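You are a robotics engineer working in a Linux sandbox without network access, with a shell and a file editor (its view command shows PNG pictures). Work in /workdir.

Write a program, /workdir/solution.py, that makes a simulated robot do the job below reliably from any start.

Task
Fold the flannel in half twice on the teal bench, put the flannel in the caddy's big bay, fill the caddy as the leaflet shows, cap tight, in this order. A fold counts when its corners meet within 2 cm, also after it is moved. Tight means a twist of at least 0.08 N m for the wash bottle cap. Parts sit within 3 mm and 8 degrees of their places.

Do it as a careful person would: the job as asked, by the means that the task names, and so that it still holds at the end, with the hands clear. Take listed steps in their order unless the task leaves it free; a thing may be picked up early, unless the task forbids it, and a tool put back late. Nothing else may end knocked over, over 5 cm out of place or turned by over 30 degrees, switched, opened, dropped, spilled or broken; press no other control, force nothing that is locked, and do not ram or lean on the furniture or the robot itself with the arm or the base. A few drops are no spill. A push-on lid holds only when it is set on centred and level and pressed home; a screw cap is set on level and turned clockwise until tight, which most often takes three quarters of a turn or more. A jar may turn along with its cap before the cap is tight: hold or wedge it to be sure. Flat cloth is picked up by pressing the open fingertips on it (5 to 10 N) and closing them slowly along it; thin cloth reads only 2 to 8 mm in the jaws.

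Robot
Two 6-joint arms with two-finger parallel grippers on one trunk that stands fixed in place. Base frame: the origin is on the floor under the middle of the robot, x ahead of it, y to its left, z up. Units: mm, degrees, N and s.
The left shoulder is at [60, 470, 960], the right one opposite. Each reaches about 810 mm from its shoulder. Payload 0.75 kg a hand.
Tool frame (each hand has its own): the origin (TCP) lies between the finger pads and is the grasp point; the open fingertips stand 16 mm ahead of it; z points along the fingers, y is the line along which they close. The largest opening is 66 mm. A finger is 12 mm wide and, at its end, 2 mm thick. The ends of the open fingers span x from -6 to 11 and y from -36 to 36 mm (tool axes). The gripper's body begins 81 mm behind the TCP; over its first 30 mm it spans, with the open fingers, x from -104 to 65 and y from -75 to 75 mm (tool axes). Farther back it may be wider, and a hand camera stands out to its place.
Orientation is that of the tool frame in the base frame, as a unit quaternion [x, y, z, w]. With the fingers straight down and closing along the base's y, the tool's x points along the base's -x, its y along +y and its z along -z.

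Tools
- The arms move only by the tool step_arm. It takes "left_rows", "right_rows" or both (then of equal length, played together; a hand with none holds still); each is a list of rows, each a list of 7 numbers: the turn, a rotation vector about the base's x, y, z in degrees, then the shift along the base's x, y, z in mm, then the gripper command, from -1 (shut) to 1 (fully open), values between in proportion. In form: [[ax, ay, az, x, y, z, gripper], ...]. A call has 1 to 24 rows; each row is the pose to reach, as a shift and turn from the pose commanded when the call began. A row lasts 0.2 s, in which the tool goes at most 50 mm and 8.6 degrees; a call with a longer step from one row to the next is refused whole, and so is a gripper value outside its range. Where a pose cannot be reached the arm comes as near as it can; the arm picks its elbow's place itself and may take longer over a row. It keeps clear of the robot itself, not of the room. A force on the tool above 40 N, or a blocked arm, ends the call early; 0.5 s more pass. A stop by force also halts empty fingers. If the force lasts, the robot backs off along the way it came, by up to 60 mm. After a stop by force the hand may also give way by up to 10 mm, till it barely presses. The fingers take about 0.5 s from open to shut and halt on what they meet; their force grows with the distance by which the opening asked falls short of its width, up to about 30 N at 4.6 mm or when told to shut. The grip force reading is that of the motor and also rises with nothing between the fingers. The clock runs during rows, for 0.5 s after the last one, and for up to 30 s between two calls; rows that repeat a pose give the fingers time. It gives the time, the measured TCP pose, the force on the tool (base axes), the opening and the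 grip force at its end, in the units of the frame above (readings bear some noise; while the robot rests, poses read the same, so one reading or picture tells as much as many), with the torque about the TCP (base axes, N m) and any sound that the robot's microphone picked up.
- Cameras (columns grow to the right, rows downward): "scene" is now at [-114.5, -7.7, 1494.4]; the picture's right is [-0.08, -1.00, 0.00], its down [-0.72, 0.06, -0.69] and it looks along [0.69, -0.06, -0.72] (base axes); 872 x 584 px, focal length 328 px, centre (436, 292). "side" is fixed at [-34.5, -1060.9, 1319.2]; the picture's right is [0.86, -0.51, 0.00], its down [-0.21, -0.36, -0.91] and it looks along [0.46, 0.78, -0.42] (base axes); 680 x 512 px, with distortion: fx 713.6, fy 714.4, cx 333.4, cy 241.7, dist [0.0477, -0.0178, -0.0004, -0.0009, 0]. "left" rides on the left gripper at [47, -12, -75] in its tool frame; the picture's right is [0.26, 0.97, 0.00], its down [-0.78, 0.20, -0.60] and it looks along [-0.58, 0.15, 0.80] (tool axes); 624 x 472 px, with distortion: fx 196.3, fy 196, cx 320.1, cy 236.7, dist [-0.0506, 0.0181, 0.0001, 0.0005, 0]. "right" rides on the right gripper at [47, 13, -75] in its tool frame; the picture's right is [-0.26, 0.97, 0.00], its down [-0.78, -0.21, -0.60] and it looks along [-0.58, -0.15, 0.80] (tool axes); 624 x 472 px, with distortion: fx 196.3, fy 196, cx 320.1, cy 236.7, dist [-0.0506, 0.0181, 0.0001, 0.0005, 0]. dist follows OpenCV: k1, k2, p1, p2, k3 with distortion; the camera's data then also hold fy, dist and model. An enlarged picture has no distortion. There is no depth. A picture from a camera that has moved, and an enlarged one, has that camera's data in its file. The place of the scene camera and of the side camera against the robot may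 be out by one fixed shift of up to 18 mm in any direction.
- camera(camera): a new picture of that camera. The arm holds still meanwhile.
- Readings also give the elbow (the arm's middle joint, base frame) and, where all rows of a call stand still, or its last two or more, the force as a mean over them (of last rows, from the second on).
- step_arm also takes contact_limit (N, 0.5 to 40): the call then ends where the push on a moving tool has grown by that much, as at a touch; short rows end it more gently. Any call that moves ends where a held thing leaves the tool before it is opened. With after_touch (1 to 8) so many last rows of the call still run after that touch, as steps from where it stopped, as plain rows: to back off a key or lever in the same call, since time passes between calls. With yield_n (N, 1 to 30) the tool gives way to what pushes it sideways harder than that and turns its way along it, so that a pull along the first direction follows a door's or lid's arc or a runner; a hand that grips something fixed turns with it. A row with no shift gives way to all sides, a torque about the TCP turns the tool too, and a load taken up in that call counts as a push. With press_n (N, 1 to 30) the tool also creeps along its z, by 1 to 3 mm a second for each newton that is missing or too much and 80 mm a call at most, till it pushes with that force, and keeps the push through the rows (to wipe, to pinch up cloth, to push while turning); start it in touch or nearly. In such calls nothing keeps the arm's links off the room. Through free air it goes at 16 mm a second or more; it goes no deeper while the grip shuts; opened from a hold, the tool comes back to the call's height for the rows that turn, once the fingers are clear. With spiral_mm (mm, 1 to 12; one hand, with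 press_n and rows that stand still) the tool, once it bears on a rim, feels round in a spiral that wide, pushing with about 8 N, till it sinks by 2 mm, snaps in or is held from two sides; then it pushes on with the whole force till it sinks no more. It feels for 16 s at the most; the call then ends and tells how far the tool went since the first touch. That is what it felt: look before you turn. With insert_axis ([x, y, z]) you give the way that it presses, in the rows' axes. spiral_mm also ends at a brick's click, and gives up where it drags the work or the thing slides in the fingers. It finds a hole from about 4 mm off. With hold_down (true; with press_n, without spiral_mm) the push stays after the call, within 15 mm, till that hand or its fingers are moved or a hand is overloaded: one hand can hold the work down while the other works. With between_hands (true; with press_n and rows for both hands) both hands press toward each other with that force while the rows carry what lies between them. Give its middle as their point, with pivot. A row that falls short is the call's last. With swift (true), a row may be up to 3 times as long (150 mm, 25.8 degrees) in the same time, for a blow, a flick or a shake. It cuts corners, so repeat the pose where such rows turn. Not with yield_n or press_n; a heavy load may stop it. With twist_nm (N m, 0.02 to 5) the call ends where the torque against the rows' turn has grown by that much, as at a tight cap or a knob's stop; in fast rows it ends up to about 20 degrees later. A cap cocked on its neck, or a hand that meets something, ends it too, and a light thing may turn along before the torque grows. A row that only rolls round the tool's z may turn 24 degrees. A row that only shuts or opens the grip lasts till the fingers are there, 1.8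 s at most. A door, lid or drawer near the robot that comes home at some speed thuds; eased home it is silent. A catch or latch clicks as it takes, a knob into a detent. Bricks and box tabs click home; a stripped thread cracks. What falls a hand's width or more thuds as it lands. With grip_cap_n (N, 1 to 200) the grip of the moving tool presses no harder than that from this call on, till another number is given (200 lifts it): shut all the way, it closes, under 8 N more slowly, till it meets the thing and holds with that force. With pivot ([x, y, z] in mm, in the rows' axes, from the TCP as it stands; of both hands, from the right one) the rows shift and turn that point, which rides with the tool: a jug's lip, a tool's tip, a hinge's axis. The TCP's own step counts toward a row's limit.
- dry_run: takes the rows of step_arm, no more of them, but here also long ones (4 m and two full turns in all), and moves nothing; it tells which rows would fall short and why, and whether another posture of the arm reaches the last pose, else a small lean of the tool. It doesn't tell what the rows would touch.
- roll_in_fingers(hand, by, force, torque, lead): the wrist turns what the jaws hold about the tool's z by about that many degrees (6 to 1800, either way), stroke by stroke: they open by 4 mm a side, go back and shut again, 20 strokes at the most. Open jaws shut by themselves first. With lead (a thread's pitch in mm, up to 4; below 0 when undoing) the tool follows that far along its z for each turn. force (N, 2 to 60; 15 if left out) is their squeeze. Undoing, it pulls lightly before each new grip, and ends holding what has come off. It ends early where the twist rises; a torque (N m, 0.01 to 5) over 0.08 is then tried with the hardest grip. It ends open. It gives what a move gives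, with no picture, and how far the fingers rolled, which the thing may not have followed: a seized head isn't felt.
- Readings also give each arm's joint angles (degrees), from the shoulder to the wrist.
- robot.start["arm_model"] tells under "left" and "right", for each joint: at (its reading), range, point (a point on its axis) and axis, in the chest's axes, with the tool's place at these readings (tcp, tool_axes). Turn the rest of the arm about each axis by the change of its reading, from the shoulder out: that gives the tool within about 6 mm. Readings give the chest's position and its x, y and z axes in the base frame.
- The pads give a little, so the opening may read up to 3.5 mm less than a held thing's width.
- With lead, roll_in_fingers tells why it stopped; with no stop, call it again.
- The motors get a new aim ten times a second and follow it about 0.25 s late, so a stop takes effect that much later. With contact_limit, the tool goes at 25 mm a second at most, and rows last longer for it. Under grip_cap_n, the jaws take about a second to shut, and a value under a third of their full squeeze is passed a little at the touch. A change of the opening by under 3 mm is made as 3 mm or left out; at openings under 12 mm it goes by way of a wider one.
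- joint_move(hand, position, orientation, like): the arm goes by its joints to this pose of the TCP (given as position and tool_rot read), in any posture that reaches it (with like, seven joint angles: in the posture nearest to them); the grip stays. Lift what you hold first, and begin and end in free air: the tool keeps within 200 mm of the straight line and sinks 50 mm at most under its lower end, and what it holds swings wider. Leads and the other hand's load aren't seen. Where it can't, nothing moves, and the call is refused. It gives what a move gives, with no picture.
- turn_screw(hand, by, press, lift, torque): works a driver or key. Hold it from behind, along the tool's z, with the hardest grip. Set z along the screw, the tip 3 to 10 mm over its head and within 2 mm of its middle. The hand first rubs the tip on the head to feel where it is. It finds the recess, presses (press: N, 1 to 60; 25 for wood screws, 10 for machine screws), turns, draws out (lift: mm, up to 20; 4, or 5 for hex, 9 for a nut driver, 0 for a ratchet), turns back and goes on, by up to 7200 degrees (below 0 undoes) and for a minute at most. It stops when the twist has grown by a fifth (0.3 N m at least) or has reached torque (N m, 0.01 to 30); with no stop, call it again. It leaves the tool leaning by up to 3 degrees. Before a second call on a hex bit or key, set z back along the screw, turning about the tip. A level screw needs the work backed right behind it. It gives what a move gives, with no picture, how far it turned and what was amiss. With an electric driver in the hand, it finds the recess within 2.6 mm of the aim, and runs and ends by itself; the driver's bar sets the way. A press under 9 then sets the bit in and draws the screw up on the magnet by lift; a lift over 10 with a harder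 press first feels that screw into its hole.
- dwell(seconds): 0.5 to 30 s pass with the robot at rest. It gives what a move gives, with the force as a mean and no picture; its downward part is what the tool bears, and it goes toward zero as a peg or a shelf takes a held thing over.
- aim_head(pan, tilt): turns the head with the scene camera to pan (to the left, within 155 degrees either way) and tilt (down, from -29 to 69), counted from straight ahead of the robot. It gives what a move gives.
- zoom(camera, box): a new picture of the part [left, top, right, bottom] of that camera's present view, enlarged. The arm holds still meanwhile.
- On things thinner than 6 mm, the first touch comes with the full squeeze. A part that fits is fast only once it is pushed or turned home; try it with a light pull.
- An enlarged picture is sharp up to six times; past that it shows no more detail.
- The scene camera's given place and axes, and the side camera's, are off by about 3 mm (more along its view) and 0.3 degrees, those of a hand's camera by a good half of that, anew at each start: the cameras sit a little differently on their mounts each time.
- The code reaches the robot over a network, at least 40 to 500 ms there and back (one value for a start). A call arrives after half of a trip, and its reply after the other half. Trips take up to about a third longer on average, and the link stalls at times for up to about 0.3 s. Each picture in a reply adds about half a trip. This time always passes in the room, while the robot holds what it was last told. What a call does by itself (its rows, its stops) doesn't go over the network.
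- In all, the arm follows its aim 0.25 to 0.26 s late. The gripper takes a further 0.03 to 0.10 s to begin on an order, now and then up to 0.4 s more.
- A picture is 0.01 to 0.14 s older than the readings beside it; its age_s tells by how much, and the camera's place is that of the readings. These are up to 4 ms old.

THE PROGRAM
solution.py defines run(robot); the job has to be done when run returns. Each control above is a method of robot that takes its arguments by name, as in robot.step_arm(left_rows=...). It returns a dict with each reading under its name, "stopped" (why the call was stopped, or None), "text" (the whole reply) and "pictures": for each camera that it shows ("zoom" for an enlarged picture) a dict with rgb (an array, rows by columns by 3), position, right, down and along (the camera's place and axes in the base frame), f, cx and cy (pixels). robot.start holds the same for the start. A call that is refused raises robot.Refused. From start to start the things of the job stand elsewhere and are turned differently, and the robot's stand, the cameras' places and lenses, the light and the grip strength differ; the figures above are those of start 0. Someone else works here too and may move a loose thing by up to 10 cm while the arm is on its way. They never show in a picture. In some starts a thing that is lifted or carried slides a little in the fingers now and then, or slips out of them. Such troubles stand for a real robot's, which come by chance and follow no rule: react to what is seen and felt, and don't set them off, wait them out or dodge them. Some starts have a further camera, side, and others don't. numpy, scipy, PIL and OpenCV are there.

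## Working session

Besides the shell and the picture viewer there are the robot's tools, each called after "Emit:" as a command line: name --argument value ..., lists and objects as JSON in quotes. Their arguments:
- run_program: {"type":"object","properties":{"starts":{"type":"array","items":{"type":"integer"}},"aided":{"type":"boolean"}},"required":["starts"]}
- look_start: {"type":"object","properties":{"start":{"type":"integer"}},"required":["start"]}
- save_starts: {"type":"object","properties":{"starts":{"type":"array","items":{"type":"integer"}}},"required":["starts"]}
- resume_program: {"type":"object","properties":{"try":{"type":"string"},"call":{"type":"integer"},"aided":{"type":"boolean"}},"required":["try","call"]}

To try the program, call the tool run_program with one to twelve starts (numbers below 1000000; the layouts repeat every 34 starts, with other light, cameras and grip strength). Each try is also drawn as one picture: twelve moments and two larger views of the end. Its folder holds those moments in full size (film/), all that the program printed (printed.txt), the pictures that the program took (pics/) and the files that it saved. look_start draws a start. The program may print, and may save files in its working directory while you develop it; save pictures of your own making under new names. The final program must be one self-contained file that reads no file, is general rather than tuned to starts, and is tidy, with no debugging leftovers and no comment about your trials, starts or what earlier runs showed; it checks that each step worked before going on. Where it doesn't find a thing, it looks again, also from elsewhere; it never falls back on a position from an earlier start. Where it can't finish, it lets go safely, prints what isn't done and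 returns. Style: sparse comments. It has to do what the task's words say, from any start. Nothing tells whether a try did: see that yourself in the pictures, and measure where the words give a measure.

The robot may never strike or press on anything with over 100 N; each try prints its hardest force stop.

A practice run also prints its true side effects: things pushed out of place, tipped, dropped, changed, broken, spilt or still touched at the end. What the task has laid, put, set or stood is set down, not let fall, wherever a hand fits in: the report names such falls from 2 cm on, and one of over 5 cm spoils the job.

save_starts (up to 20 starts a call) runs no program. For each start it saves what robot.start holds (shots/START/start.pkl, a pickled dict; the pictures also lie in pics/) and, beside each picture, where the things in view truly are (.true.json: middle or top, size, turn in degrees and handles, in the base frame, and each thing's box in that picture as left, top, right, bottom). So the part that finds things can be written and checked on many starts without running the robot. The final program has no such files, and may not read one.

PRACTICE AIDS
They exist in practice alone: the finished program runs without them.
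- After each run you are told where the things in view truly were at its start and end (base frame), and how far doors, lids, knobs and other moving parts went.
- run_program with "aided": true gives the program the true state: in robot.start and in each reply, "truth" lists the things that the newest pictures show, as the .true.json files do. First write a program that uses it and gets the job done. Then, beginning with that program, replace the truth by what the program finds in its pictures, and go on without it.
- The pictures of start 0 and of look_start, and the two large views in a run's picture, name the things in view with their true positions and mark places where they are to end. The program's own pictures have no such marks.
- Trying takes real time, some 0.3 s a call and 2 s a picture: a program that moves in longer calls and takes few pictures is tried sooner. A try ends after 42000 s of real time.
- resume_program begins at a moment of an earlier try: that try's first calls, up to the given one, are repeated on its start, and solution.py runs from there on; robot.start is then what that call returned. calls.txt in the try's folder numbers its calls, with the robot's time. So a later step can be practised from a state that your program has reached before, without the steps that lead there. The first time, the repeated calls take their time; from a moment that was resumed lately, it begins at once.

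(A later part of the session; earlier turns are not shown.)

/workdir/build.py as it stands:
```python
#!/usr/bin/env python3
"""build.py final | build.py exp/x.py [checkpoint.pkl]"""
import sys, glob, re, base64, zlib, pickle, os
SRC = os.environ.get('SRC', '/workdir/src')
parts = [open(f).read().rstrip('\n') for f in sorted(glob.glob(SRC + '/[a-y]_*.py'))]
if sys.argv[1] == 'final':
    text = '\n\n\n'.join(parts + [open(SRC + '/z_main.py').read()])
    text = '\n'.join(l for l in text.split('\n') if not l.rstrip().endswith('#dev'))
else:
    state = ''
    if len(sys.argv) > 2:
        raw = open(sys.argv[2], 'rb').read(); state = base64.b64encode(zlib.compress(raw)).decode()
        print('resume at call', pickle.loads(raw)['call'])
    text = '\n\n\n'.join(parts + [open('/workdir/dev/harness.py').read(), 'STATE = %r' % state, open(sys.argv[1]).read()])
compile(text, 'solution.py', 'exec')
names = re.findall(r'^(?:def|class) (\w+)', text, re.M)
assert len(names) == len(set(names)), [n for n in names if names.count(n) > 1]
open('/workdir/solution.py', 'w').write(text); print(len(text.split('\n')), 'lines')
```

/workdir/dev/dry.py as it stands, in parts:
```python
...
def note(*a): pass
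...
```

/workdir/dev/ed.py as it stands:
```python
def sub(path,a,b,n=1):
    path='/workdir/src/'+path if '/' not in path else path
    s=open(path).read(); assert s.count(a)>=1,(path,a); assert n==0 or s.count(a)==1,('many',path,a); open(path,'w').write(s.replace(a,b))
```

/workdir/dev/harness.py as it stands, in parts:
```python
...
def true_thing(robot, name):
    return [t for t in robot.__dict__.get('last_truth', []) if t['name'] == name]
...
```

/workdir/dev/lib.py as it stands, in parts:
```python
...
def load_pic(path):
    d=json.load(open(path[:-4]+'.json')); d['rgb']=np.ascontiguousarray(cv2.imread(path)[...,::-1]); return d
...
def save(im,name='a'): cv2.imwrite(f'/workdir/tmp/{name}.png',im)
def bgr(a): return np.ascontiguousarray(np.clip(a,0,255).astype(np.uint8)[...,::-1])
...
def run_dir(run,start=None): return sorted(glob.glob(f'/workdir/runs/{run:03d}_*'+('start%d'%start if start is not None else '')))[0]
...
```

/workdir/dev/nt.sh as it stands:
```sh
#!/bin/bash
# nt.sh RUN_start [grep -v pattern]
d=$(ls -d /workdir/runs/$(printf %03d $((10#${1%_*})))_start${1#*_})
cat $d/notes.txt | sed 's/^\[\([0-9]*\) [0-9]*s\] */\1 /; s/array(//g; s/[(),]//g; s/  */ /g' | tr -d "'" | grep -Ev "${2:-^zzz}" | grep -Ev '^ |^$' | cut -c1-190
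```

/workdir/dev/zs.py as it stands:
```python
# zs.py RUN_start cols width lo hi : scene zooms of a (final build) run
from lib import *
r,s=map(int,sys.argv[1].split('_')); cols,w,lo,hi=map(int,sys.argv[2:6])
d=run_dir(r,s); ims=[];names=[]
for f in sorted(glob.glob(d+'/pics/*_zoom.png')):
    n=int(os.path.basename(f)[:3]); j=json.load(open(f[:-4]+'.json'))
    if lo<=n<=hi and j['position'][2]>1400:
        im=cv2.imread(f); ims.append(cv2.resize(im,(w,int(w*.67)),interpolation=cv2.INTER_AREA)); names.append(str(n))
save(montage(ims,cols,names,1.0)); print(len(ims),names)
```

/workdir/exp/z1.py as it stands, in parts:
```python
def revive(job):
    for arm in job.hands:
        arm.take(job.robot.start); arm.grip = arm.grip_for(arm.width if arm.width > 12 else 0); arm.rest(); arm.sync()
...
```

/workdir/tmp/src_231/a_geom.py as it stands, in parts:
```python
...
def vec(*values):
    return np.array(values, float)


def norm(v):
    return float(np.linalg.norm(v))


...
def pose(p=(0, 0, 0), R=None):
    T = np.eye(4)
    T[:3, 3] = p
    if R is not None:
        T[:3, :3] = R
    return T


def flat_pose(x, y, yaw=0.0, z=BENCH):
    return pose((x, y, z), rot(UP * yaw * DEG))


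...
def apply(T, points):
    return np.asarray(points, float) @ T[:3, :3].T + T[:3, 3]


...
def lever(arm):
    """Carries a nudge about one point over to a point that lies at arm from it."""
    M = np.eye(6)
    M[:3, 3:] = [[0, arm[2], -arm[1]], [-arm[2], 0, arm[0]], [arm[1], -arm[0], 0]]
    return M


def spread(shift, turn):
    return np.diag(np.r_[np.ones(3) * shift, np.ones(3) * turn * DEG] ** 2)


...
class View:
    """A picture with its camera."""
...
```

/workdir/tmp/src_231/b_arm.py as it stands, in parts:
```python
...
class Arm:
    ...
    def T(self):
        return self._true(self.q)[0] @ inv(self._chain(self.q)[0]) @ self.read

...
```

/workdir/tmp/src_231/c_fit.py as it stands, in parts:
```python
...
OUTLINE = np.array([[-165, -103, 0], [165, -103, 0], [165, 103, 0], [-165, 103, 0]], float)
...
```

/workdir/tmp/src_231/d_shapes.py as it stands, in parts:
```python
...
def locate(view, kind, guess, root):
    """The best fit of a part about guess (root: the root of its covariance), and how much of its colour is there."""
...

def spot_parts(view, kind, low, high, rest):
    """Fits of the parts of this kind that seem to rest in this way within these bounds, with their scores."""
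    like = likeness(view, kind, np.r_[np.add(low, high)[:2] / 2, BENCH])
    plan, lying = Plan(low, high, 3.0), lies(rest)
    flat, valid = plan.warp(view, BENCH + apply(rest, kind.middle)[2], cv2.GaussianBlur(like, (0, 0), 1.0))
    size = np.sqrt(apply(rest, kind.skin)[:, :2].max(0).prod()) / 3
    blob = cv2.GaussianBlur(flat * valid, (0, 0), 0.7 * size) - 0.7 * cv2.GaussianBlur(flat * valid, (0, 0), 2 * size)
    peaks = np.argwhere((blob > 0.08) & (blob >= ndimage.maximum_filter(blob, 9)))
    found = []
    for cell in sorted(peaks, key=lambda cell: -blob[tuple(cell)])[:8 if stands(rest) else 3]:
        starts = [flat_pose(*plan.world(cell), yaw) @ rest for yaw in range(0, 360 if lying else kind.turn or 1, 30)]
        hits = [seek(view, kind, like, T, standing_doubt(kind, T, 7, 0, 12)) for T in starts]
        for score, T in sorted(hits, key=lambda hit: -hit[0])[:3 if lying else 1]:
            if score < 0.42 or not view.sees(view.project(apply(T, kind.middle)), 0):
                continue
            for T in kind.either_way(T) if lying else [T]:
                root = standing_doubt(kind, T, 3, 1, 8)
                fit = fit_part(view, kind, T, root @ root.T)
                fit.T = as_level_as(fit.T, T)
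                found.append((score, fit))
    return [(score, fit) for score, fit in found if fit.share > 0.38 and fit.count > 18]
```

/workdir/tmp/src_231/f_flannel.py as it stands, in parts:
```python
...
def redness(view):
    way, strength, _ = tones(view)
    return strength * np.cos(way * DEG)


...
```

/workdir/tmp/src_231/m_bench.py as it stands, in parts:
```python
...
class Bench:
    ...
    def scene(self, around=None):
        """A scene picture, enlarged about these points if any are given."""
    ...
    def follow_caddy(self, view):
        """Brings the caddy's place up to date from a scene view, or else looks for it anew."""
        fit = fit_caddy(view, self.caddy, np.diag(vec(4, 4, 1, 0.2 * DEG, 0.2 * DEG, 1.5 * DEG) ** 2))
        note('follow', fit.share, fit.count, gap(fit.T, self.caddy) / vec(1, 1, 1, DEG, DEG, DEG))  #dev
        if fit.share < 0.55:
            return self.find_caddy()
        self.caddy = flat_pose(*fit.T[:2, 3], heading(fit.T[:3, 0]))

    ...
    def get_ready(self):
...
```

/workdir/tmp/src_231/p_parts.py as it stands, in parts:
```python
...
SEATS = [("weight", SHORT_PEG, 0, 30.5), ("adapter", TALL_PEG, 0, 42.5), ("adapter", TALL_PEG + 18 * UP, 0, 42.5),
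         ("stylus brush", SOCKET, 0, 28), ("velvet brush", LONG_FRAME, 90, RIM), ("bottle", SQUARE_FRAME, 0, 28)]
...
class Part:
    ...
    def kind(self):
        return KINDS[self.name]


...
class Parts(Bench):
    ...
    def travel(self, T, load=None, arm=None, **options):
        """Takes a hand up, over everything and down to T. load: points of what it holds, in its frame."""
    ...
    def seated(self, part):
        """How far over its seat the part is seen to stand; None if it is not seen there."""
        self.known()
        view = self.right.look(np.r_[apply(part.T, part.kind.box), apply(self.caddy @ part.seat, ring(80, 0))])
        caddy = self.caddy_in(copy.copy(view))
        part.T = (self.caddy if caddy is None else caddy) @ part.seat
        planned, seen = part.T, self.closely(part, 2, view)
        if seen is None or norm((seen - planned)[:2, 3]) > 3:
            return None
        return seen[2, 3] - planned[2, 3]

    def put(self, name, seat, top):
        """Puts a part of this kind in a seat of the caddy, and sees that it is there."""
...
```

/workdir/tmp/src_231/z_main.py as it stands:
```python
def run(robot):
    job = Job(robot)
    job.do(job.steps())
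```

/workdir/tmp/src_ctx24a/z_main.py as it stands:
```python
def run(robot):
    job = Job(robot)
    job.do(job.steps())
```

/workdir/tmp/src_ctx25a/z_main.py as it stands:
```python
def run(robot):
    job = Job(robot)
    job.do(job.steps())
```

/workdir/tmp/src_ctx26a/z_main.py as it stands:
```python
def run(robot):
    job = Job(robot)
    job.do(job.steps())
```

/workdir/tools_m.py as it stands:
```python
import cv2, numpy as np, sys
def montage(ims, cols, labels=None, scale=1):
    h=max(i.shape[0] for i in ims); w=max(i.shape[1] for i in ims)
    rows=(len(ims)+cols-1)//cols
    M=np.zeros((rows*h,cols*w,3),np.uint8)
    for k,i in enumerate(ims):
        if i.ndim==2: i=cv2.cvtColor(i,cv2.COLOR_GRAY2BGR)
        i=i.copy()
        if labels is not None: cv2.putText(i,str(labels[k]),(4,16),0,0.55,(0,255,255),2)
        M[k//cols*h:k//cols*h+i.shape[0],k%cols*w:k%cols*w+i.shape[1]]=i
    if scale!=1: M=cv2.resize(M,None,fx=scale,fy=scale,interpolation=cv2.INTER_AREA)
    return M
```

```bash
cd /workdir/dev && cat > /tmp/e.py <<'E'
from ed import sub
sub('d_shapes.py','''def spot_parts(''','''def aslant(view, kind, T):
    """Whether a long part that is to lie level at T is seen with an end or a side up."""
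    fit = locate(view, kind, T, lever(-T[:3, :3] @ kind.middle) @ np.sqrt(spread(2, 3)))[0]
    note('  aslant', fit.share, (apply(fit.T, kind.box) - apply(T, kind.box))[:, 2].max())  #dev
    return (apply(fit.T, kind.box) - apply(T, kind.box))[:, 2].max() > 5.5


def spot_parts(''')
sub('p_parts.py','''        if seen is None or norm((seen - planned)[:2, 3]) > 3:
''','''        if seen is None or norm((seen - planned)[:2, 3]) > 3 or part.name == "velvet brush" and aslant(view, part.kind, planned):
''')
E
python3 - < /tmp/e.py; grep -n "def spread" -A3 ../src/a_geom.py; cat ../src/m_bench.py | sed -n 1,111p; for s in 1057 1063 1061 1055; do python3 zs.py 231_$s 4 400 150 420; done
```

```text
111:def spread(shift, turn):
112-    return np.diag(np.r_[np.ones(3) * shift, np.ones(3) * turn * DEG] ** 2)
113-
114-
# ---------------------------------------------------------------- getting to know the bench

class Bench:
    """The two arms and the scene camera, brought into one frame by way of the caddy."""

    def __init__(self, robot):
        self.robot = robot
        self.hands = self.left, self.right = Arm(robot, "left"), Arm(robot, "right")
        self.scene_fix = np.eye(4)
        self.caddy = self.area = self.leaflet = None

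    def scene(self, around=None):
        """A scene picture, enlarged about these points if any are given."""
        if around is None:
            view = self.wide = View(self.robot.camera(camera="scene")["pictures"]["scene"])
        else:
            self.wide.T = self.scene_fix @ self.wide.told
            view = View(self.robot.zoom(camera="scene", box=self.wide.box_about(around))["pictures"]["zoom"])
        view.T = self.scene_fix @ view.told
        return view

    def rise(self, arm, height):
        for _ in range(3):
            with suppress(Stopped):
                if arm.aim[2, 3] < BENCH + height - 10:
                    arm.go(arm.raised(arm.aim, height))
            arm.sync()

    def park(self, arm):
        side = np.sign(arm.shoulder[1])
        target = hand_pose(arm.shoulder + vec(270, -20 * side, 80), 0)
        self.rise(arm, 170)
        if norm(gap(target, arm.T)[:3]) > 40:
            arm.swing(target)

    def park_both(self):
        for arm in self.hands:
            self.park(arm)

    def find_caddy(self):
        """Finds the caddy with the scene camera; the first sight of it fixes that camera's place."""
        self.park_both()
        for pan, tilt in ((-4, 49), (-4, 58), (-25, 49), (20, 49), (-4, 40)):
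            first = self.caddy is None
            doubt = vec(12, 12, 11, 0.35 * DEG, 0.35 * DEG, 2 * DEG) if first else vec(8, 8, 1, 0.2 * DEG, 0.2 * DEG, 2 * DEG)
            self.robot.aim_head(pan=pan, tilt=tilt)
            score, rough = spot_caddy(self.scene())
            if score < 0.25:
                continue
            fit = fit_caddy(self.scene(apply(rough, OUTLINE * 1.12)), rough, np.diag(doubt ** 2))
            note('survey', score, fit.share, fit.count, fit.T[:3, 3], rotvec_of(fit.T[:3, :3]) / DEG)  #dev
            if fit.share > (0.55 if first else 0.4):
                self.caddy = flat_pose(*fit.T[:2, 3], heading(fit.T[:3, 0]))
                if first:
                    self.scene_fix, self.area = self.caddy @ inv(fit.T), self.caddy[:3, 3].copy()
                    self.wide.T = self.scene_fix @ self.wide.told
                if self.leaflet is None:
                    self.leaflet = spot_leaflet(self.wide, self.caddy)
                if self.leaflet is not None:
                    return
        raise Trouble("the caddy and its leaflet were not found")

    def follow_caddy(self, view):
        """Brings the caddy's place up to date from a scene view, or else looks for it anew."""
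        fit = fit_caddy(view, self.caddy, np.diag(vec(4, 4, 1, 0.2 * DEG, 0.2 * DEG, 1.5 * DEG) ** 2))
        note('follow', fit.share, fit.count, gap(fit.T, self.caddy) / vec(1, 1, 1, DEG, DEG, DEG))  #dev
        if fit.share < 0.55:
            return self.find_caddy()
        self.caddy = flat_pose(*fit.T[:2, 3], heading(fit.T[:3, 0]))

    def sight(self, arm, view):
        """Corrects an arm's model, and the view, by the caddy in its picture."""
        M = lever(self.caddy[:3, 3] - view.eye)
        fit = fit_caddy(view, self.caddy, M @ arm.camera_cov() @ M.T)
        camera = self.caddy @ inv(fit.T) @ view.T
        note('sight', arm.side, fit.share, fit.count, gap(camera, view.T) / vec(1, 1, 1, DEG, DEG, DEG))  #dev
        if fit.share < 0.55 or fit.count < 120:
            return False
        M = lever(view.eye - self.caddy[:3, 3])
        arm.learn(camera, M @ np.linalg.inv(fit.info + 1e-6 * np.eye(6)) @ M.T)
        view.T = camera
        return True

    def calibrate(self, arm):
        middle = apply(self.caddy, (-30, 0, 0))
        way, far = arm.bearing(middle), norm((middle - arm.shoulder)[:2])
        good = 0
        for swing, back, height, turn, lean in ((0, 140, 190, 0, 0), (16, 170, 140, 25, 0), (-16, 60, 140, -25, 20),
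                                                (0, 230, 130, 0, 25), (8, 40, 150, 45, -8), (-8, 120, 220, -10, 0)):
            p = arm.shoulder + toward(way + swing) * min(far - back, 540 + 2 * lean)
            p[2] = BENCH + height
            facing = heading(middle - p)
            arm.swing(hand_pose(p, way + np.clip(wrap(facing - way) + turn, -70, 70), lean, way + swing))
            view = arm.look()
            arm.find_fingers(view)
            good += self.sight(arm, view)
            if good == 5:
                break
        return good >= 3

    def get_ready(self):
        self.find_caddy()
        for arm in self.hands:
            for _ in range(3):
                if self.calibrate(arm):
                    break
                self.find_caddy()
            else:
                raise Trouble(f"the {arm.side} hand could not make out the caddy")
            self.park(arm)
        checkpoint(self, 'cal')  #dev
8 ['157', '180', '181', '201', '222', '238', '248', '249']
10 ['170', '171', '192', '211', '226', '236', '248', '258', '269', '270']
10 ['150', '151', '170', '191', '192', '211', '230', '245', '256', '257']
11 ['179', '180', '200', '224', '225', '244', '263', '281', '291', '292', '361']
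```

```bash
cd /workdir/dev && cat > zq.py <<'E'
# zq.py cols w RUN_start:n,n ... : crops about the flannel of scene zooms
from lib import *
cols,w=map(int,sys.argv[1:3]); ims=[];names=[]
for a in sys.argv[3:]:
    rs,ns=a.split(':'); r,s=map(int,rs.split('_')); d=run_dir(r,s)
    for n in ns.split(','):
        v=View(load_pic(d+'/pics/%03d_zoom.png'%int(n)))
        m=ndimage.binary_opening(redness(v)>0.65,iterations=2); lab,_=ndimage.label(ndimage.binary_closing(m,iterations=6)); ys,xs=np.nonzero(lab==np.bincount(lab.ravel())[1:].argmax()+1)
        c=vec((xs.min()+xs.max())/2,(ys.min()+ys.max())/2); h=max(np.ptp(xs)/2,np.ptp(ys)/2/.8)*1.25
        M=np.array([[w/2/h,0,w/2-c[0]*w/2/h],[0,w/2/h,w*.4-c[1]*w/2/h]])
        ims.append(cv2.warpAffine(bgr(v.rgb),M,(w,int(w*.8)),flags=cv2.INTER_CUBIC)); names.append('%d %s'%(s,n))
save(montage(ims,cols,names,1.0))
E
python3 zq.py 4 390 231_1057:201,222,238,249 231_1063:236,248,258,270 231_1061:211,230,245,257
```

```text
(no output)
```

View /workdir/tmp/a.png

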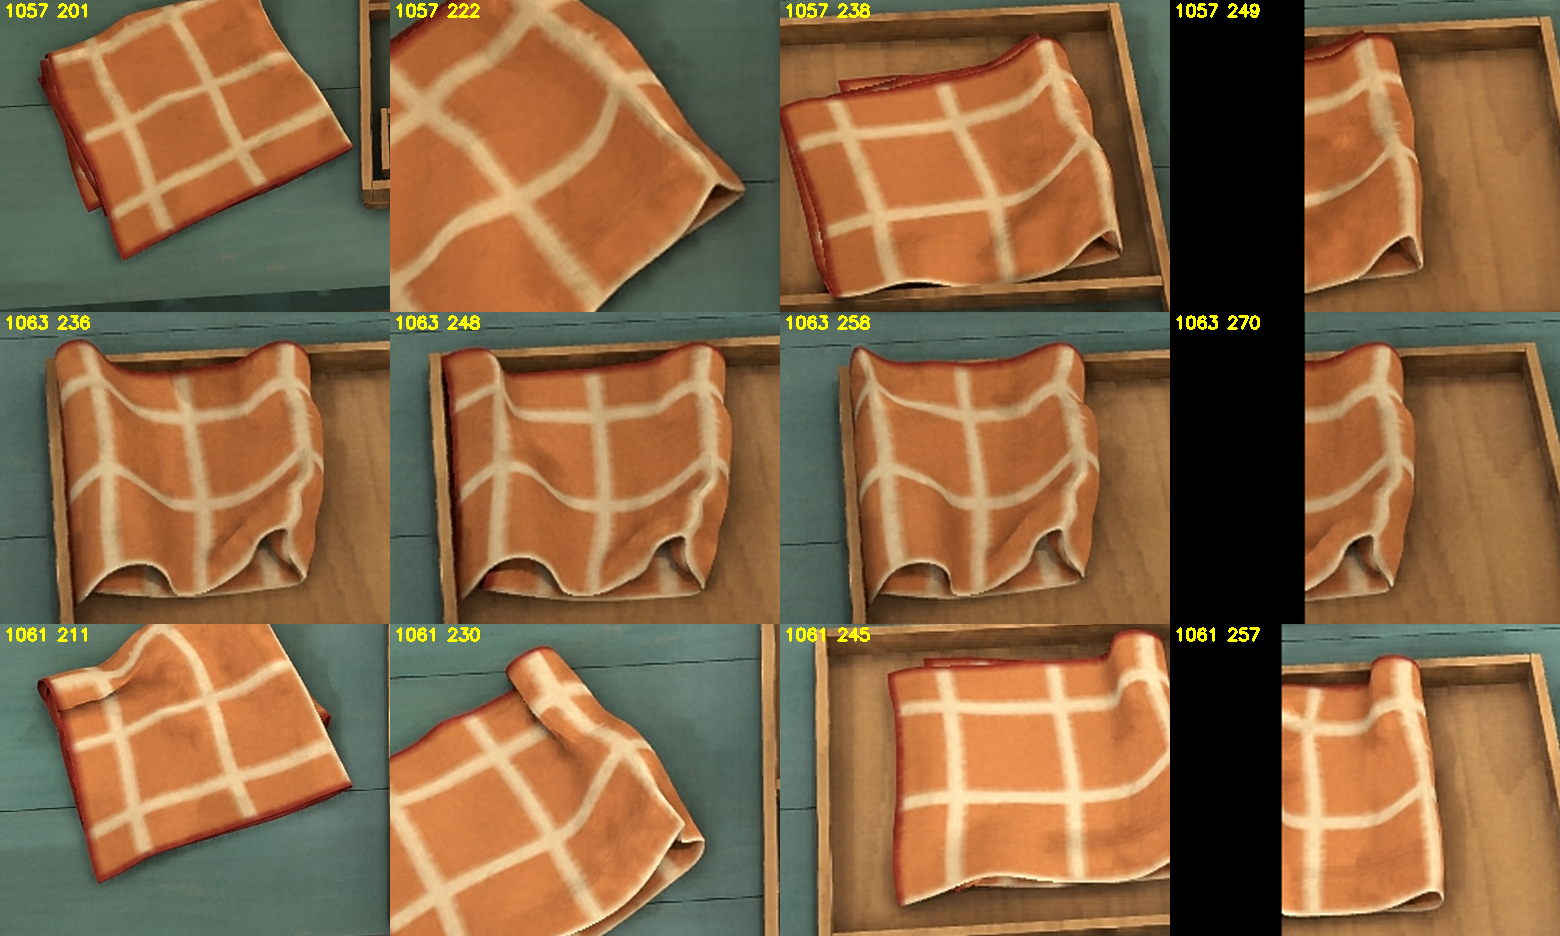

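```bash
cd /workdir/dev && python3 zs.py 231_1063 4 390 100 260 && cp ../tmp/a.png ../tmp/b.png && python3 zs.py 231_1057 4 390 100 248 && python3 -c "
import cv2,numpy as np
a,b=cv2.imread('../tmp/b.png'),cv2.imread('../tmp/a.png'); cv2.imwrite('../tmp/a.png',np.vstack([a,b]))"
```

```text
11 ['125', '126', '146', '170', '171', '192', '211', '226', '236', '248', '258']
10 ['107', '135', '136', '157', '180', '181', '201', '222', '238', '248']
```

View /workdir/tmp/a.png

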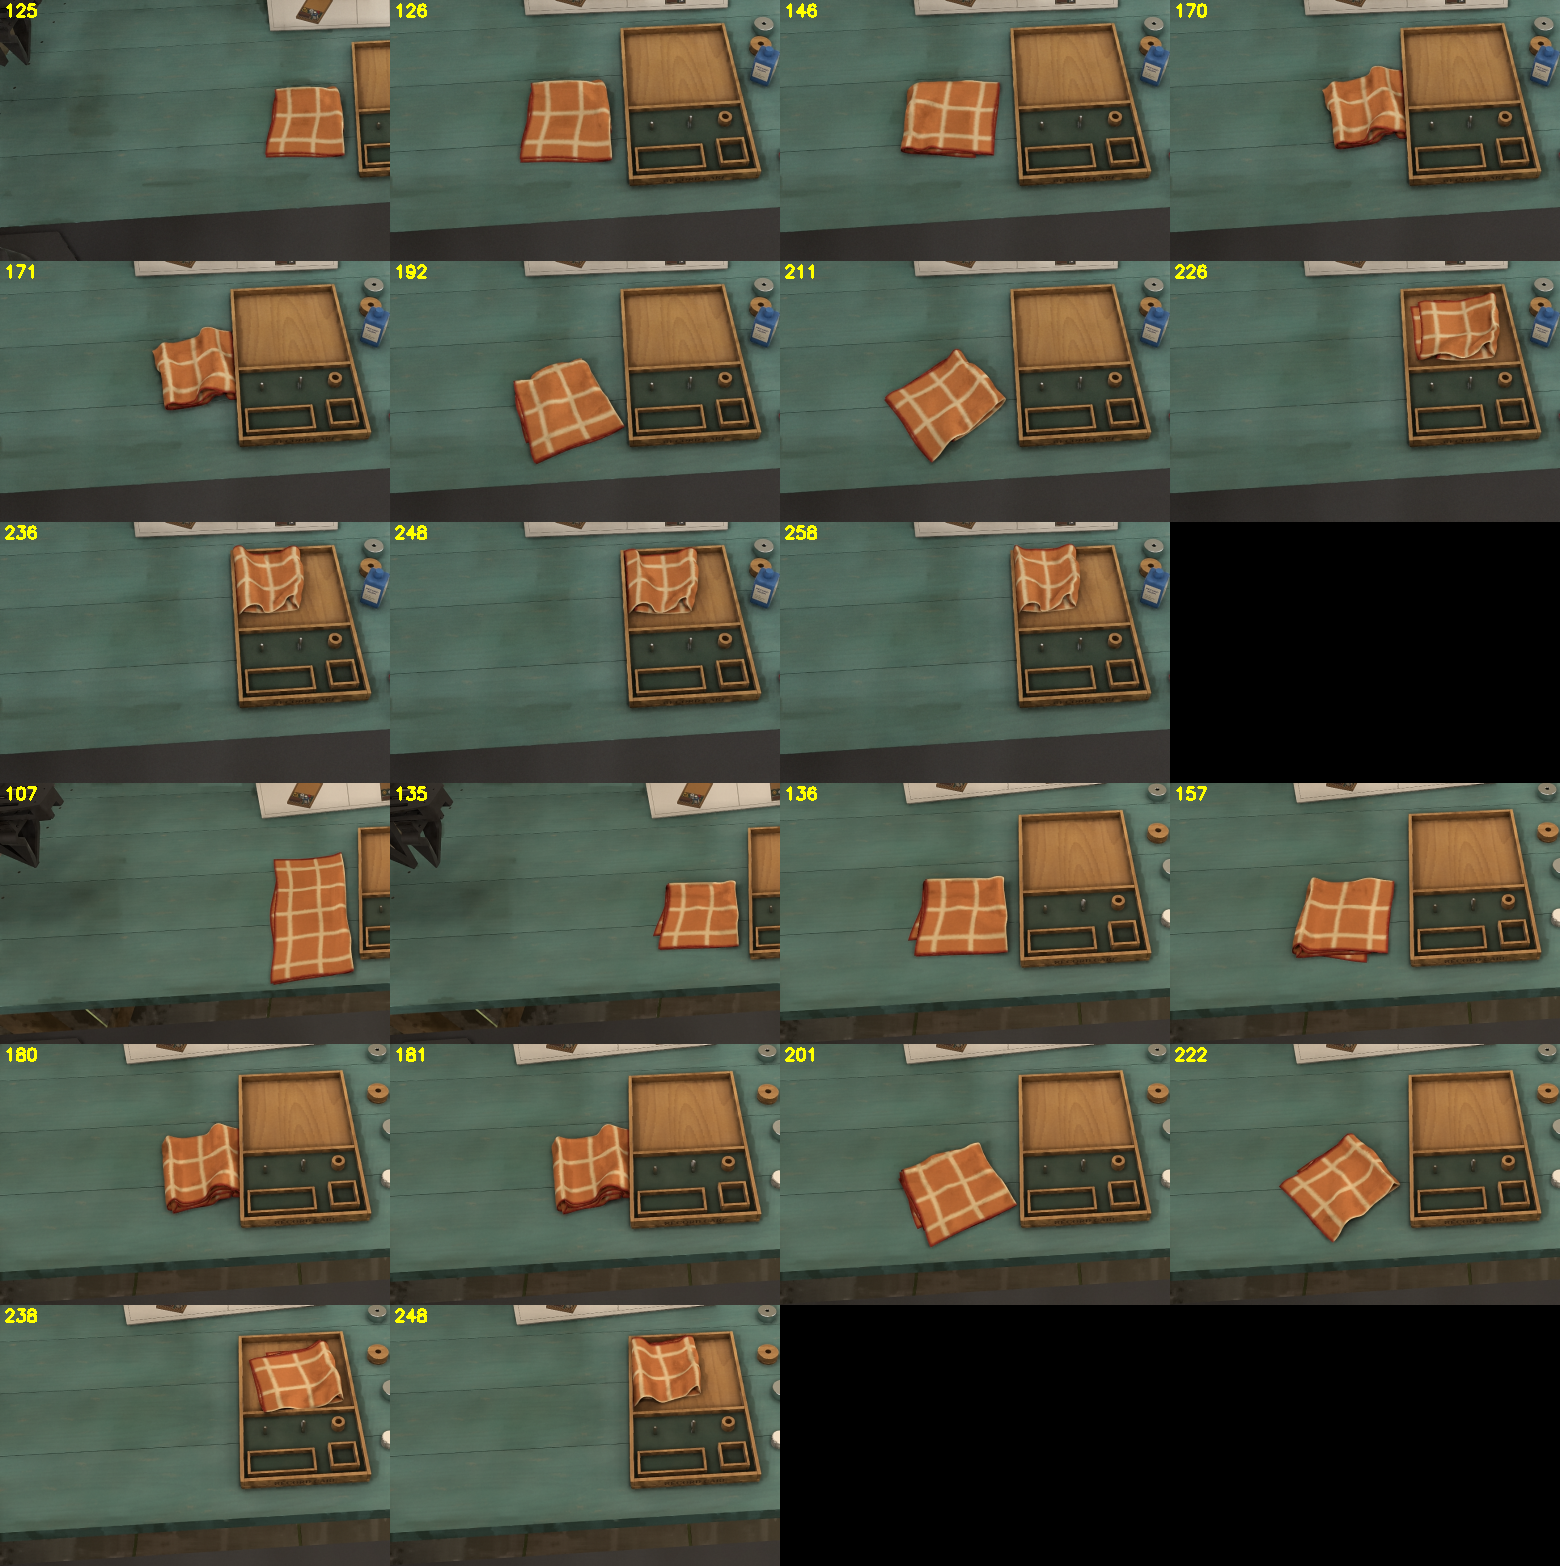

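```bash
cd /workdir && cat > exp/v9.py <<'E'
def experiment(job):
    here = job.right.T
    job.get_ready()
    for name, at, yaw, top in SEATS[:5]:
        part = next(p for p in job.parts if p.name == name and p.seat is None)
        part.seat = pose(at) @ flat_pose(0, 0, yaw, 0)
    job.travel(here, width=43)
    note('RISE', job.seated(part))
    seat, part.seat = part.seat, None
    job.put(name, seat, top)
    note(true_thing(job.robot, 'velvet record brush'))
E
./build.py exp/v9.py; grep -h "^.*squared" runs/212_*/printed.txt | head -5; cd dev; cat hs.py | head -30
```

```text
2323 lines
# hs.py RUN.. : offsets (side, along) of layers 2,3,4 against the bottom one: before the scoop | after the haul | at the end (with z of top)
import sys,glob,re,numpy as np,ast
for a in sys.argv[1:]:
  for d in sorted(glob.glob('/workdir/runs/%s'%(a.replace('_','_start') if '_' in a else a+'_*'))):
    try: L=open(d+'/notes.txt').read().split('\n')
    except OSError: continue
    S=[];mark=None;w=''
    for l in L:
        m=re.match(r'\[(\d+) \d+s\] *(.*)',l)
        if not m: continue
        n,t=m.groups()
        if t.startswith('packet '): head=float(t.split()[-2])
        elif t.startswith('crease'): mark=len(S); w=t.split()[-1][:3]
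        elif t.startswith('TRUE packet'):
            P=np.array(ast.literal_eval(t[t.index('['):t.rindex(']')+1]),float)[[0,3,2,1]]; c,s=np.cos(np.radians(head)),np.sin(np.radians(head))
            Q=(P-P[0])[:,:2]@np.array([[c,-s],[s,c]])
            S.append('a%3d%3d%3d s%3d%3d%3d z%2d m%2s'%(*Q[1:,1].round(),*Q[1:,0].round(),np.ptp(P[:,2]),t.split()[-1]))
    if mark and len(S)>mark: print('%-14s'%d.split('/')[-1],S[mark-1],'|%s|'%w,S[mark],'|%d|'%(len(S)-mark-1),S[-1])
```

Emit:
resume_program --try "231_start1061" --call 321 --aided true

```text
start 1061: the program ran to its end; ended at 656 s after 0 calls; force stops 0; side effects: none; picture: runs/232_start1061/film.png
truly, at the start (base frame, mm): flannel middle [402.0, 266.0, 741.0], its own corners [[246.0, 423.0, 741.0], [245.0, 121.0, 741.0], [549.0, 115.0, 741.0], [549.0, 417.0, 743.0]], 100% lying open; teal bench top [520.0, 80.0, 740.0], turned -90.0 degrees; caddy's big bay top [451.0, -70.0, 748.0], turned -90.0 degrees; velvet record brush middle [242.0, -269.0, 758.0], turned -115.0 degrees; record wash bottle middle [383.0, -223.0, 780.0], turned -107.0 degrees; record weight middle [517.0, -308.0, 758.0], turned -141.0 degrees; spindle adapter middle [575.0, -392.0, 749.0], turned -51.0 degrees; spindle adapter middle [320.0, -273.0, 749.0], turned -163.0 degrees; stylus brush middle [401.0, -404.0, 760.0], turned 43.0 degrees; wash bottle cap middle [670.0, -215.0, 749.0], turned -3.0 degrees; record care caddy middle [385.0, -70.0, 761.0], turned -90.0 degrees; brush stand middle [495.0, -235.0, 749.0], turned 180.0 degrees; leaflet middle [698.0, 66.0, 873.0], turned -88.0 degrees
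truly, at the end (base frame, mm): flannel middle [477.0, -42.0, 755.0], its own corners [[543.0, 13.0, 749.0], [542.0, 26.0, 751.0], [543.0, 24.0, 750.0], [532.0, 26.0, 753.0]], 24% lying open; teal bench top [520.0, 80.0, 740.0], turned -90.0 degrees; caddy's big bay top [452.0, -70.0, 748.0], turned -90.0 degrees; velvet record brush middle [255.0, -33.0, 777.0], turned -90.0 degrees; record wash bottle middle [259.0, -134.0, 794.0], turned -90.0 degrees; record weight middle [317.0, -10.0, 772.0], turned -96.0 degrees; spindle adapter middle [317.0, -75.0, 763.0], turned -6.0 degrees; spindle adapter middle [317.0, -74.0, 781.0], turned -134.0 degrees; stylus brush middle [323.0, -134.0, 774.0], turned 73.0 degrees; wash bottle cap middle [670.0, -215.0, 749.0], turned -3.0 degrees; record care caddy middle [385.0, -70.0, 761.0], turned -90.0 degrees; brush stand middle [495.0, -235.0, 749.0], turned 180.0 degrees
on.py", line 276, in __init__
    self.wide = View(robot.start["pictures"][side])
                     ~~~~~~~~~~~~~~~~~~~~~~~^^^^^^
KeyError: 'left'
```

```bash
cd /workdir && cat exp/cal.py; ./build.py exp/cal.py
```

```text
def experiment(job):
    job.survey()
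    for arm in (job.right, job.left):
        job.calibrate(arm); job.park(arm)
    checkpoint(job, 'cal')
    c = job.caddy[:3, 3]
    keep_view(job.scene(c + box_corners((-215, -480, 0), (300, -80, 40))), caddy=job.caddy, what='parts')
    keep_view(job.scene(c + box_corners((-215, 100, 0), (260, 560, 0))), caddy=job.caddy, what='cloth')
2320 lines
```

Emit:
run_program --starts '[1061]' --aided true

```text
start 1061: the program ran to its end; ended at 0 s after 0 calls; force stops 0; side effects: none; picture: runs/233_start1061/film.png
truly, at the start (base frame, mm): flannel middle [402.0, 266.0, 741.0], its own corners [[246.0, 423.0, 741.0], [245.0, 121.0, 741.0], [549.0, 115.0, 741.0], [549.0, 417.0, 743.0]], 100% lying open; teal bench top [520.0, 80.0, 740.0], turned -90.0 degrees; caddy's big bay top [451.0, -70.0, 748.0], turned -90.0 degrees; velvet record brush middle [242.0, -269.0, 758.0], turned -115.0 degrees; record wash bottle middle [383.0, -223.0, 780.0], turned -107.0 degrees; record weight middle [517.0, -308.0, 758.0], turned -141.0 degrees; spindle adapter middle [575.0, -392.0, 749.0], turned -51.0 degrees; spindle adapter middle [320.0, -273.0, 749.0], turned -163.0 degrees; stylus brush middle [401.0, -404.0, 760.0], turned 43.0 degrees; wash bottle cap middle [670.0, -215.0, 749.0], turned -3.0 degrees; record care caddy middle [385.0, -70.0, 761.0], turned -90.0 degrees; brush stand middle [495.0, -235.0, 749.0], turned 180.0 degrees; leaflet middle [698.0, 66.0, 873.0], turned -88.0 degrees
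truly, at the end (base frame, mm): flannel middle [402.0, 266.0, 741.0], its own corners [[246.0, 423.0, 741.0], [245.0, 121.0, 741.0], [549.0, 115.0, 741.0], [549.0, 417.0, 743.0]], 100% lying open; teal bench top [520.0, 80.0, 740.0], turned -90.0 degrees; caddy's big bay top [451.0, -70.0, 748.0], turned -90.0 degrees; velvet record brush middle [242.0, -269.0, 758.0], turned -115.0 degrees; record wash bottle middle [383.0, -223.0, 780.0], turned -107.0 degrees; record weight middle [517.0, -308.0, 758.0], turned -141.0 degrees; spindle adapter middle [575.0, -392.0, 749.0], turned -51.0 degrees; spindle adapter middle [320.0, -273.0, 749.0], turned -163.0 degrees; stylus brush middle [401.0, -404.0, 760.0], turned 43.0 degrees; wash bottle cap middle [670.0, -215.0, 749.0], turned -3.0 degrees; record care caddy middle [385.0, -70.0, 761.0], turned -90.0 degrees; brush stand middle [495.0, -235.0, 749.0], turned 180.0 degrees; leaflet middle [698.0, 66.0, 873.0], turned -88.0 degrees
^^^^^^^^^^^^^^^
  File "solution.py", line 2313, in experiment
    job.survey()
    ^^^^^^^^^^
AttributeError: 'Job' object has no attribute 'survey'
```

```bash
cd /workdir && printf 'def experiment(job):\n    job.get_ready()\n' > exp/cal.py; ./build.py exp/cal.py; for d in runs/212_*; do echo -n "$d "; grep -B3 " squared " $d/notes.txt | grep "TRUE packet" | awk '{printf "%s ", $NF}'; echo; done
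```

```text
2314 lines
runs/212_start2040 17 
runs/212_start2041 14 
runs/212_start2042 5 
runs/212_start2043 17 
runs/212_start2045 12 
runs/212_start2047 10 
runs/212_start2048 17 
runs/212_start2054 17 
runs/212_start2057 15 
runs/212_start2060 10 
runs/212_start2065 8 
runs/212_start2067 9 
```

Emit:
run_program --starts '[1061]' --aided true

```text
start 1061: the program ran to its end; ended at 54 s after 31 calls; force stops 0; side effects: none; picture: runs/234_start1061/film.png
truly, at the start (base frame, mm): flannel middle [402.0, 266.0, 741.0], its own corners [[246.0, 423.0, 741.0], [245.0, 121.0, 741.0], [549.0, 115.0, 741.0], [549.0, 417.0, 743.0]], 100% lying open; teal bench top [520.0, 80.0, 740.0], turned -90.0 degrees; caddy's big bay top [451.0, -70.0, 748.0], turned -90.0 degrees; velvet record brush middle [242.0, -269.0, 758.0], turned -115.0 degrees; record wash bottle middle [383.0, -223.0, 780.0], turned -107.0 degrees; record weight middle [517.0, -308.0, 758.0], turned -141.0 degrees; spindle adapter middle [575.0, -392.0, 749.0], turned -51.0 degrees; spindle adapter middle [320.0, -273.0, 749.0], turned -163.0 degrees; stylus brush middle [401.0, -404.0, 760.0], turned 43.0 degrees; wash bottle cap middle [670.0, -215.0, 749.0], turned -3.0 degrees; record care caddy middle [385.0, -70.0, 761.0], turned -90.0 degrees; brush stand middle [495.0, -235.0, 749.0], turned 180.0 degrees; leaflet middle [698.0, 66.0, 873.0], turned -88.0 degrees
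truly, at the end (base frame, mm): flannel middle [402.0, 266.0, 741.0], its own corners [[246.0, 423.0, 741.0], [245.0, 121.0, 741.0], [549.0, 115.0, 741.0], [549.0, 417.0, 743.0]], 100% lying open; teal bench top [520.0, 80.0, 740.0], turned -90.0 degrees; caddy's big bay top [451.0, -70.0, 748.0], turned -90.0 degrees; velvet record brush middle [242.0, -269.0, 758.0], turned -115.0 degrees; record wash bottle middle [383.0, -223.0, 780.0], turned -107.0 degrees; record weight middle [517.0, -308.0, 758.0], turned -141.0 degrees; spindle adapter middle [575.0, -392.0, 749.0], turned -51.0 degrees; spindle adapter middle [320.0, -273.0, 749.0], turned -163.0 degrees; stylus brush middle [401.0, -404.0, 760.0], turned 43.0 degrees; wash bottle cap middle [670.0, -215.0, 749.0], turned -3.0 degrees; brush stand middle [495.0, -235.0, 749.0], turned 180.0 degrees
```

```bash
cd /workdir && cat > /tmp/x.py <<'E'
def experiment(job):
    revive(job)
    job.follow_caddy(job.scene(apply(job.caddy, OUTLINE * 1.12))) if 0 else None
    for name, at, yaw, top in SEATS[:5]:
        part = next(p for p in job.parts if p.name == name and p.seat is None)
        part.seat = pose(at) @ flat_pose(0, 0, yaw, 0)
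    note('RISE', job.seated(part))
    seat, part.seat = part.seat, None
    job.put(name, seat, top)
    note(true_thing(job.robot, 'velvet record brush'))
E
cat exp/z_base.py /tmp/x.py > exp/z1.py; ./build.py exp/z1.py runs/234_start1061/ck_cal.pkl
```

```text
resume at call 31
2574 lines
```

Emit:
resume_program --try "231_start1061" --call 305 --aided true

```text
start 1061: the program ran to its end; ended at 674 s after 37 calls; force stops 0; side effects: none; picture: runs/235_start1061/film.png
truly, at the start (base frame, mm): flannel middle [402.0, 266.0, 741.0], its own corners [[246.0, 423.0, 741.0], [245.0, 121.0, 741.0], [549.0, 115.0, 741.0], [549.0, 417.0, 743.0]], 100% lying open; teal bench top [520.0, 80.0, 740.0], turned -90.0 degrees; caddy's big bay top [451.0, -70.0, 748.0], turned -90.0 degrees; velvet record brush middle [242.0, -269.0, 758.0], turned -115.0 degrees; record wash bottle middle [383.0, -223.0, 780.0], turned -107.0 degrees; record weight middle [517.0, -308.0, 758.0], turned -141.0 degrees; spindle adapter middle [575.0, -392.0, 749.0], turned -51.0 degrees; spindle adapter middle [320.0, -273.0, 749.0], turned -163.0 degrees; stylus brush middle [401.0, -404.0, 760.0], turned 43.0 degrees; wash bottle cap middle [670.0, -215.0, 749.0], turned -3.0 degrees; record care caddy middle [385.0, -70.0, 761.0], turned -90.0 degrees; brush stand middle [495.0, -235.0, 749.0], turned 180.0 degrees; leaflet middle [698.0, 66.0, 873.0], turned -88.0 degrees
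truly, at the end (base frame, mm): flannel middle [477.0, -42.0, 755.0], its own corners [[543.0, 13.0, 749.0], [542.0, 26.0, 751.0], [543.0, 24.0, 750.0], [532.0, 26.0, 753.0]], 24% lying open; teal bench top [520.0, 80.0, 740.0], turned -90.0 degrees; caddy's big bay top [452.0, -70.0, 748.0], turned -90.0 degrees; velvet record brush middle [255.0, -34.0, 772.0], turned -90.0 degrees; record wash bottle middle [383.0, -223.0, 780.0], turned -107.0 degrees; record weight middle [317.0, -10.0, 772.0], turned -96.0 degrees; spindle adapter middle [317.0, -74.0, 763.0], turned -6.0 degrees; spindle adapter middle [317.0, -73.0, 781.0], turned -134.0 degrees; stylus brush middle [323.0, -134.0, 774.0], turned 73.0 degrees; wash bottle cap middle [670.0, -215.0, 749.0], turned -3.0 degrees; record care caddy middle [385.0, -70.0, 761.0], turned -90.0 degrees; brush stand middle [495.0, -235.0, 749.0], turned 180.0 degrees; leaflet middle [698.0, 66.0, 873.0], turned -88.0 degrees
```

```bash
cd /workdir/dev && ./nt.sh 235_1061 'settle|follow|press' | cut -c1-200
```

```text
34 caddy 0.87 150 [ 0.02 0.15 -0.16 0.05 0.09 0.03]
34 closely velvet brush 0.48 0.72 248 [-0.13 1.73 4.38 0.11 0.05 -0.25]
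34 aslant 0.89 8.52
34 RISE None
34 pick velvet brush 12.38 tilt 0.00 facing 90.13 22 34 False 20 0
36 closely velvet brush 0.43 0.72 195 [ 0.15 -0.31 3.85 0.11 -0.02 -1.02]
38 closely velvet brush 0.44 0.66 173 [-0.13 -2.02 -0.57 0.12 0.01 -0.55]
41 gripped 33.60 17.70 [-0.2 0.24 0.12]
44 in hand velvet brush 0.85 0.65 174 [-4.89 -0. -2.2 -0.38 -4.15 -0.95]
44 caddy 0.93 126 [-0.15 -0.37 0.01 0.07 0.04 -0.1 ]
47 entered [0.4 0.45 1.05] 9.00 [-3.7 -8.2 1.3]
48 down [ 0.49 0.72 -0.16] [-0.8 0. 6.8]
51 caddy 0.89 154 [0.22 0.25 0.12 0.14 0.04 0.04]
51 closely velvet brush 0.51 0.75 244 [ 0.02 1.44 4.16 0.12 -0. -0.07]
51 aslant 0.79 3.80
51 SEATED velvet brush 3.85
51 pick velvet brush 12.37 tilt 0.00 facing 90.07 22 34 False 20 0
53 closely velvet brush 0.45 0.87 236 [ 0.93 -0.21 1.35 0.01 -0.01 -0.06]
55 closely velvet brush 0.40 0.82 216 [-0.34 0.13 0.01 0.08 0.01 0.06]
59 gripped 33.20 17.70 [-0.26 -0.61 0.11]
62 in hand velvet brush 0.75 0.70 186 [ 0.13 -0.3 2.36 -0.48 0.26 -0.06]
62 caddy 0.92 109 [-0.35 -0.37 -0.32 0.12 -0. -0.02]
64 entered [-0.14 -0.7 3.45] 9.00 [ 0.2 -1.7 8.8]
65 down [-0.14 -0.6 3.45] [-1.6 -5. 13.2]
68 caddy 0.83 153 [0.18 0.25 0.16 0.16 0.06 0.04]
68 closely velvet brush 0.46 0.84 274 [ 0.01 -0.02 0.61 -0.11 -0.02 0.04]
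68 aslant 0.83 3.77
68 SEATED velvet brush 0.22
68 [{name: velvet record brush centre: [255.0 -34.0 772.0] size: [100.0 34.0 36.0] yaw: -90.0 tilt: 0 foot_top_z: [754.0 790.0]}]
68 END wall 48.14 cpu 4.74
```

```bash
cd /workdir && ./build.py final && python3 -c "import ast;ast.parse(open('solution.py').read())"; cp solution.py tmp/final_236.py; cp -r src tmp/src_236
```

```text
2161 lines
```

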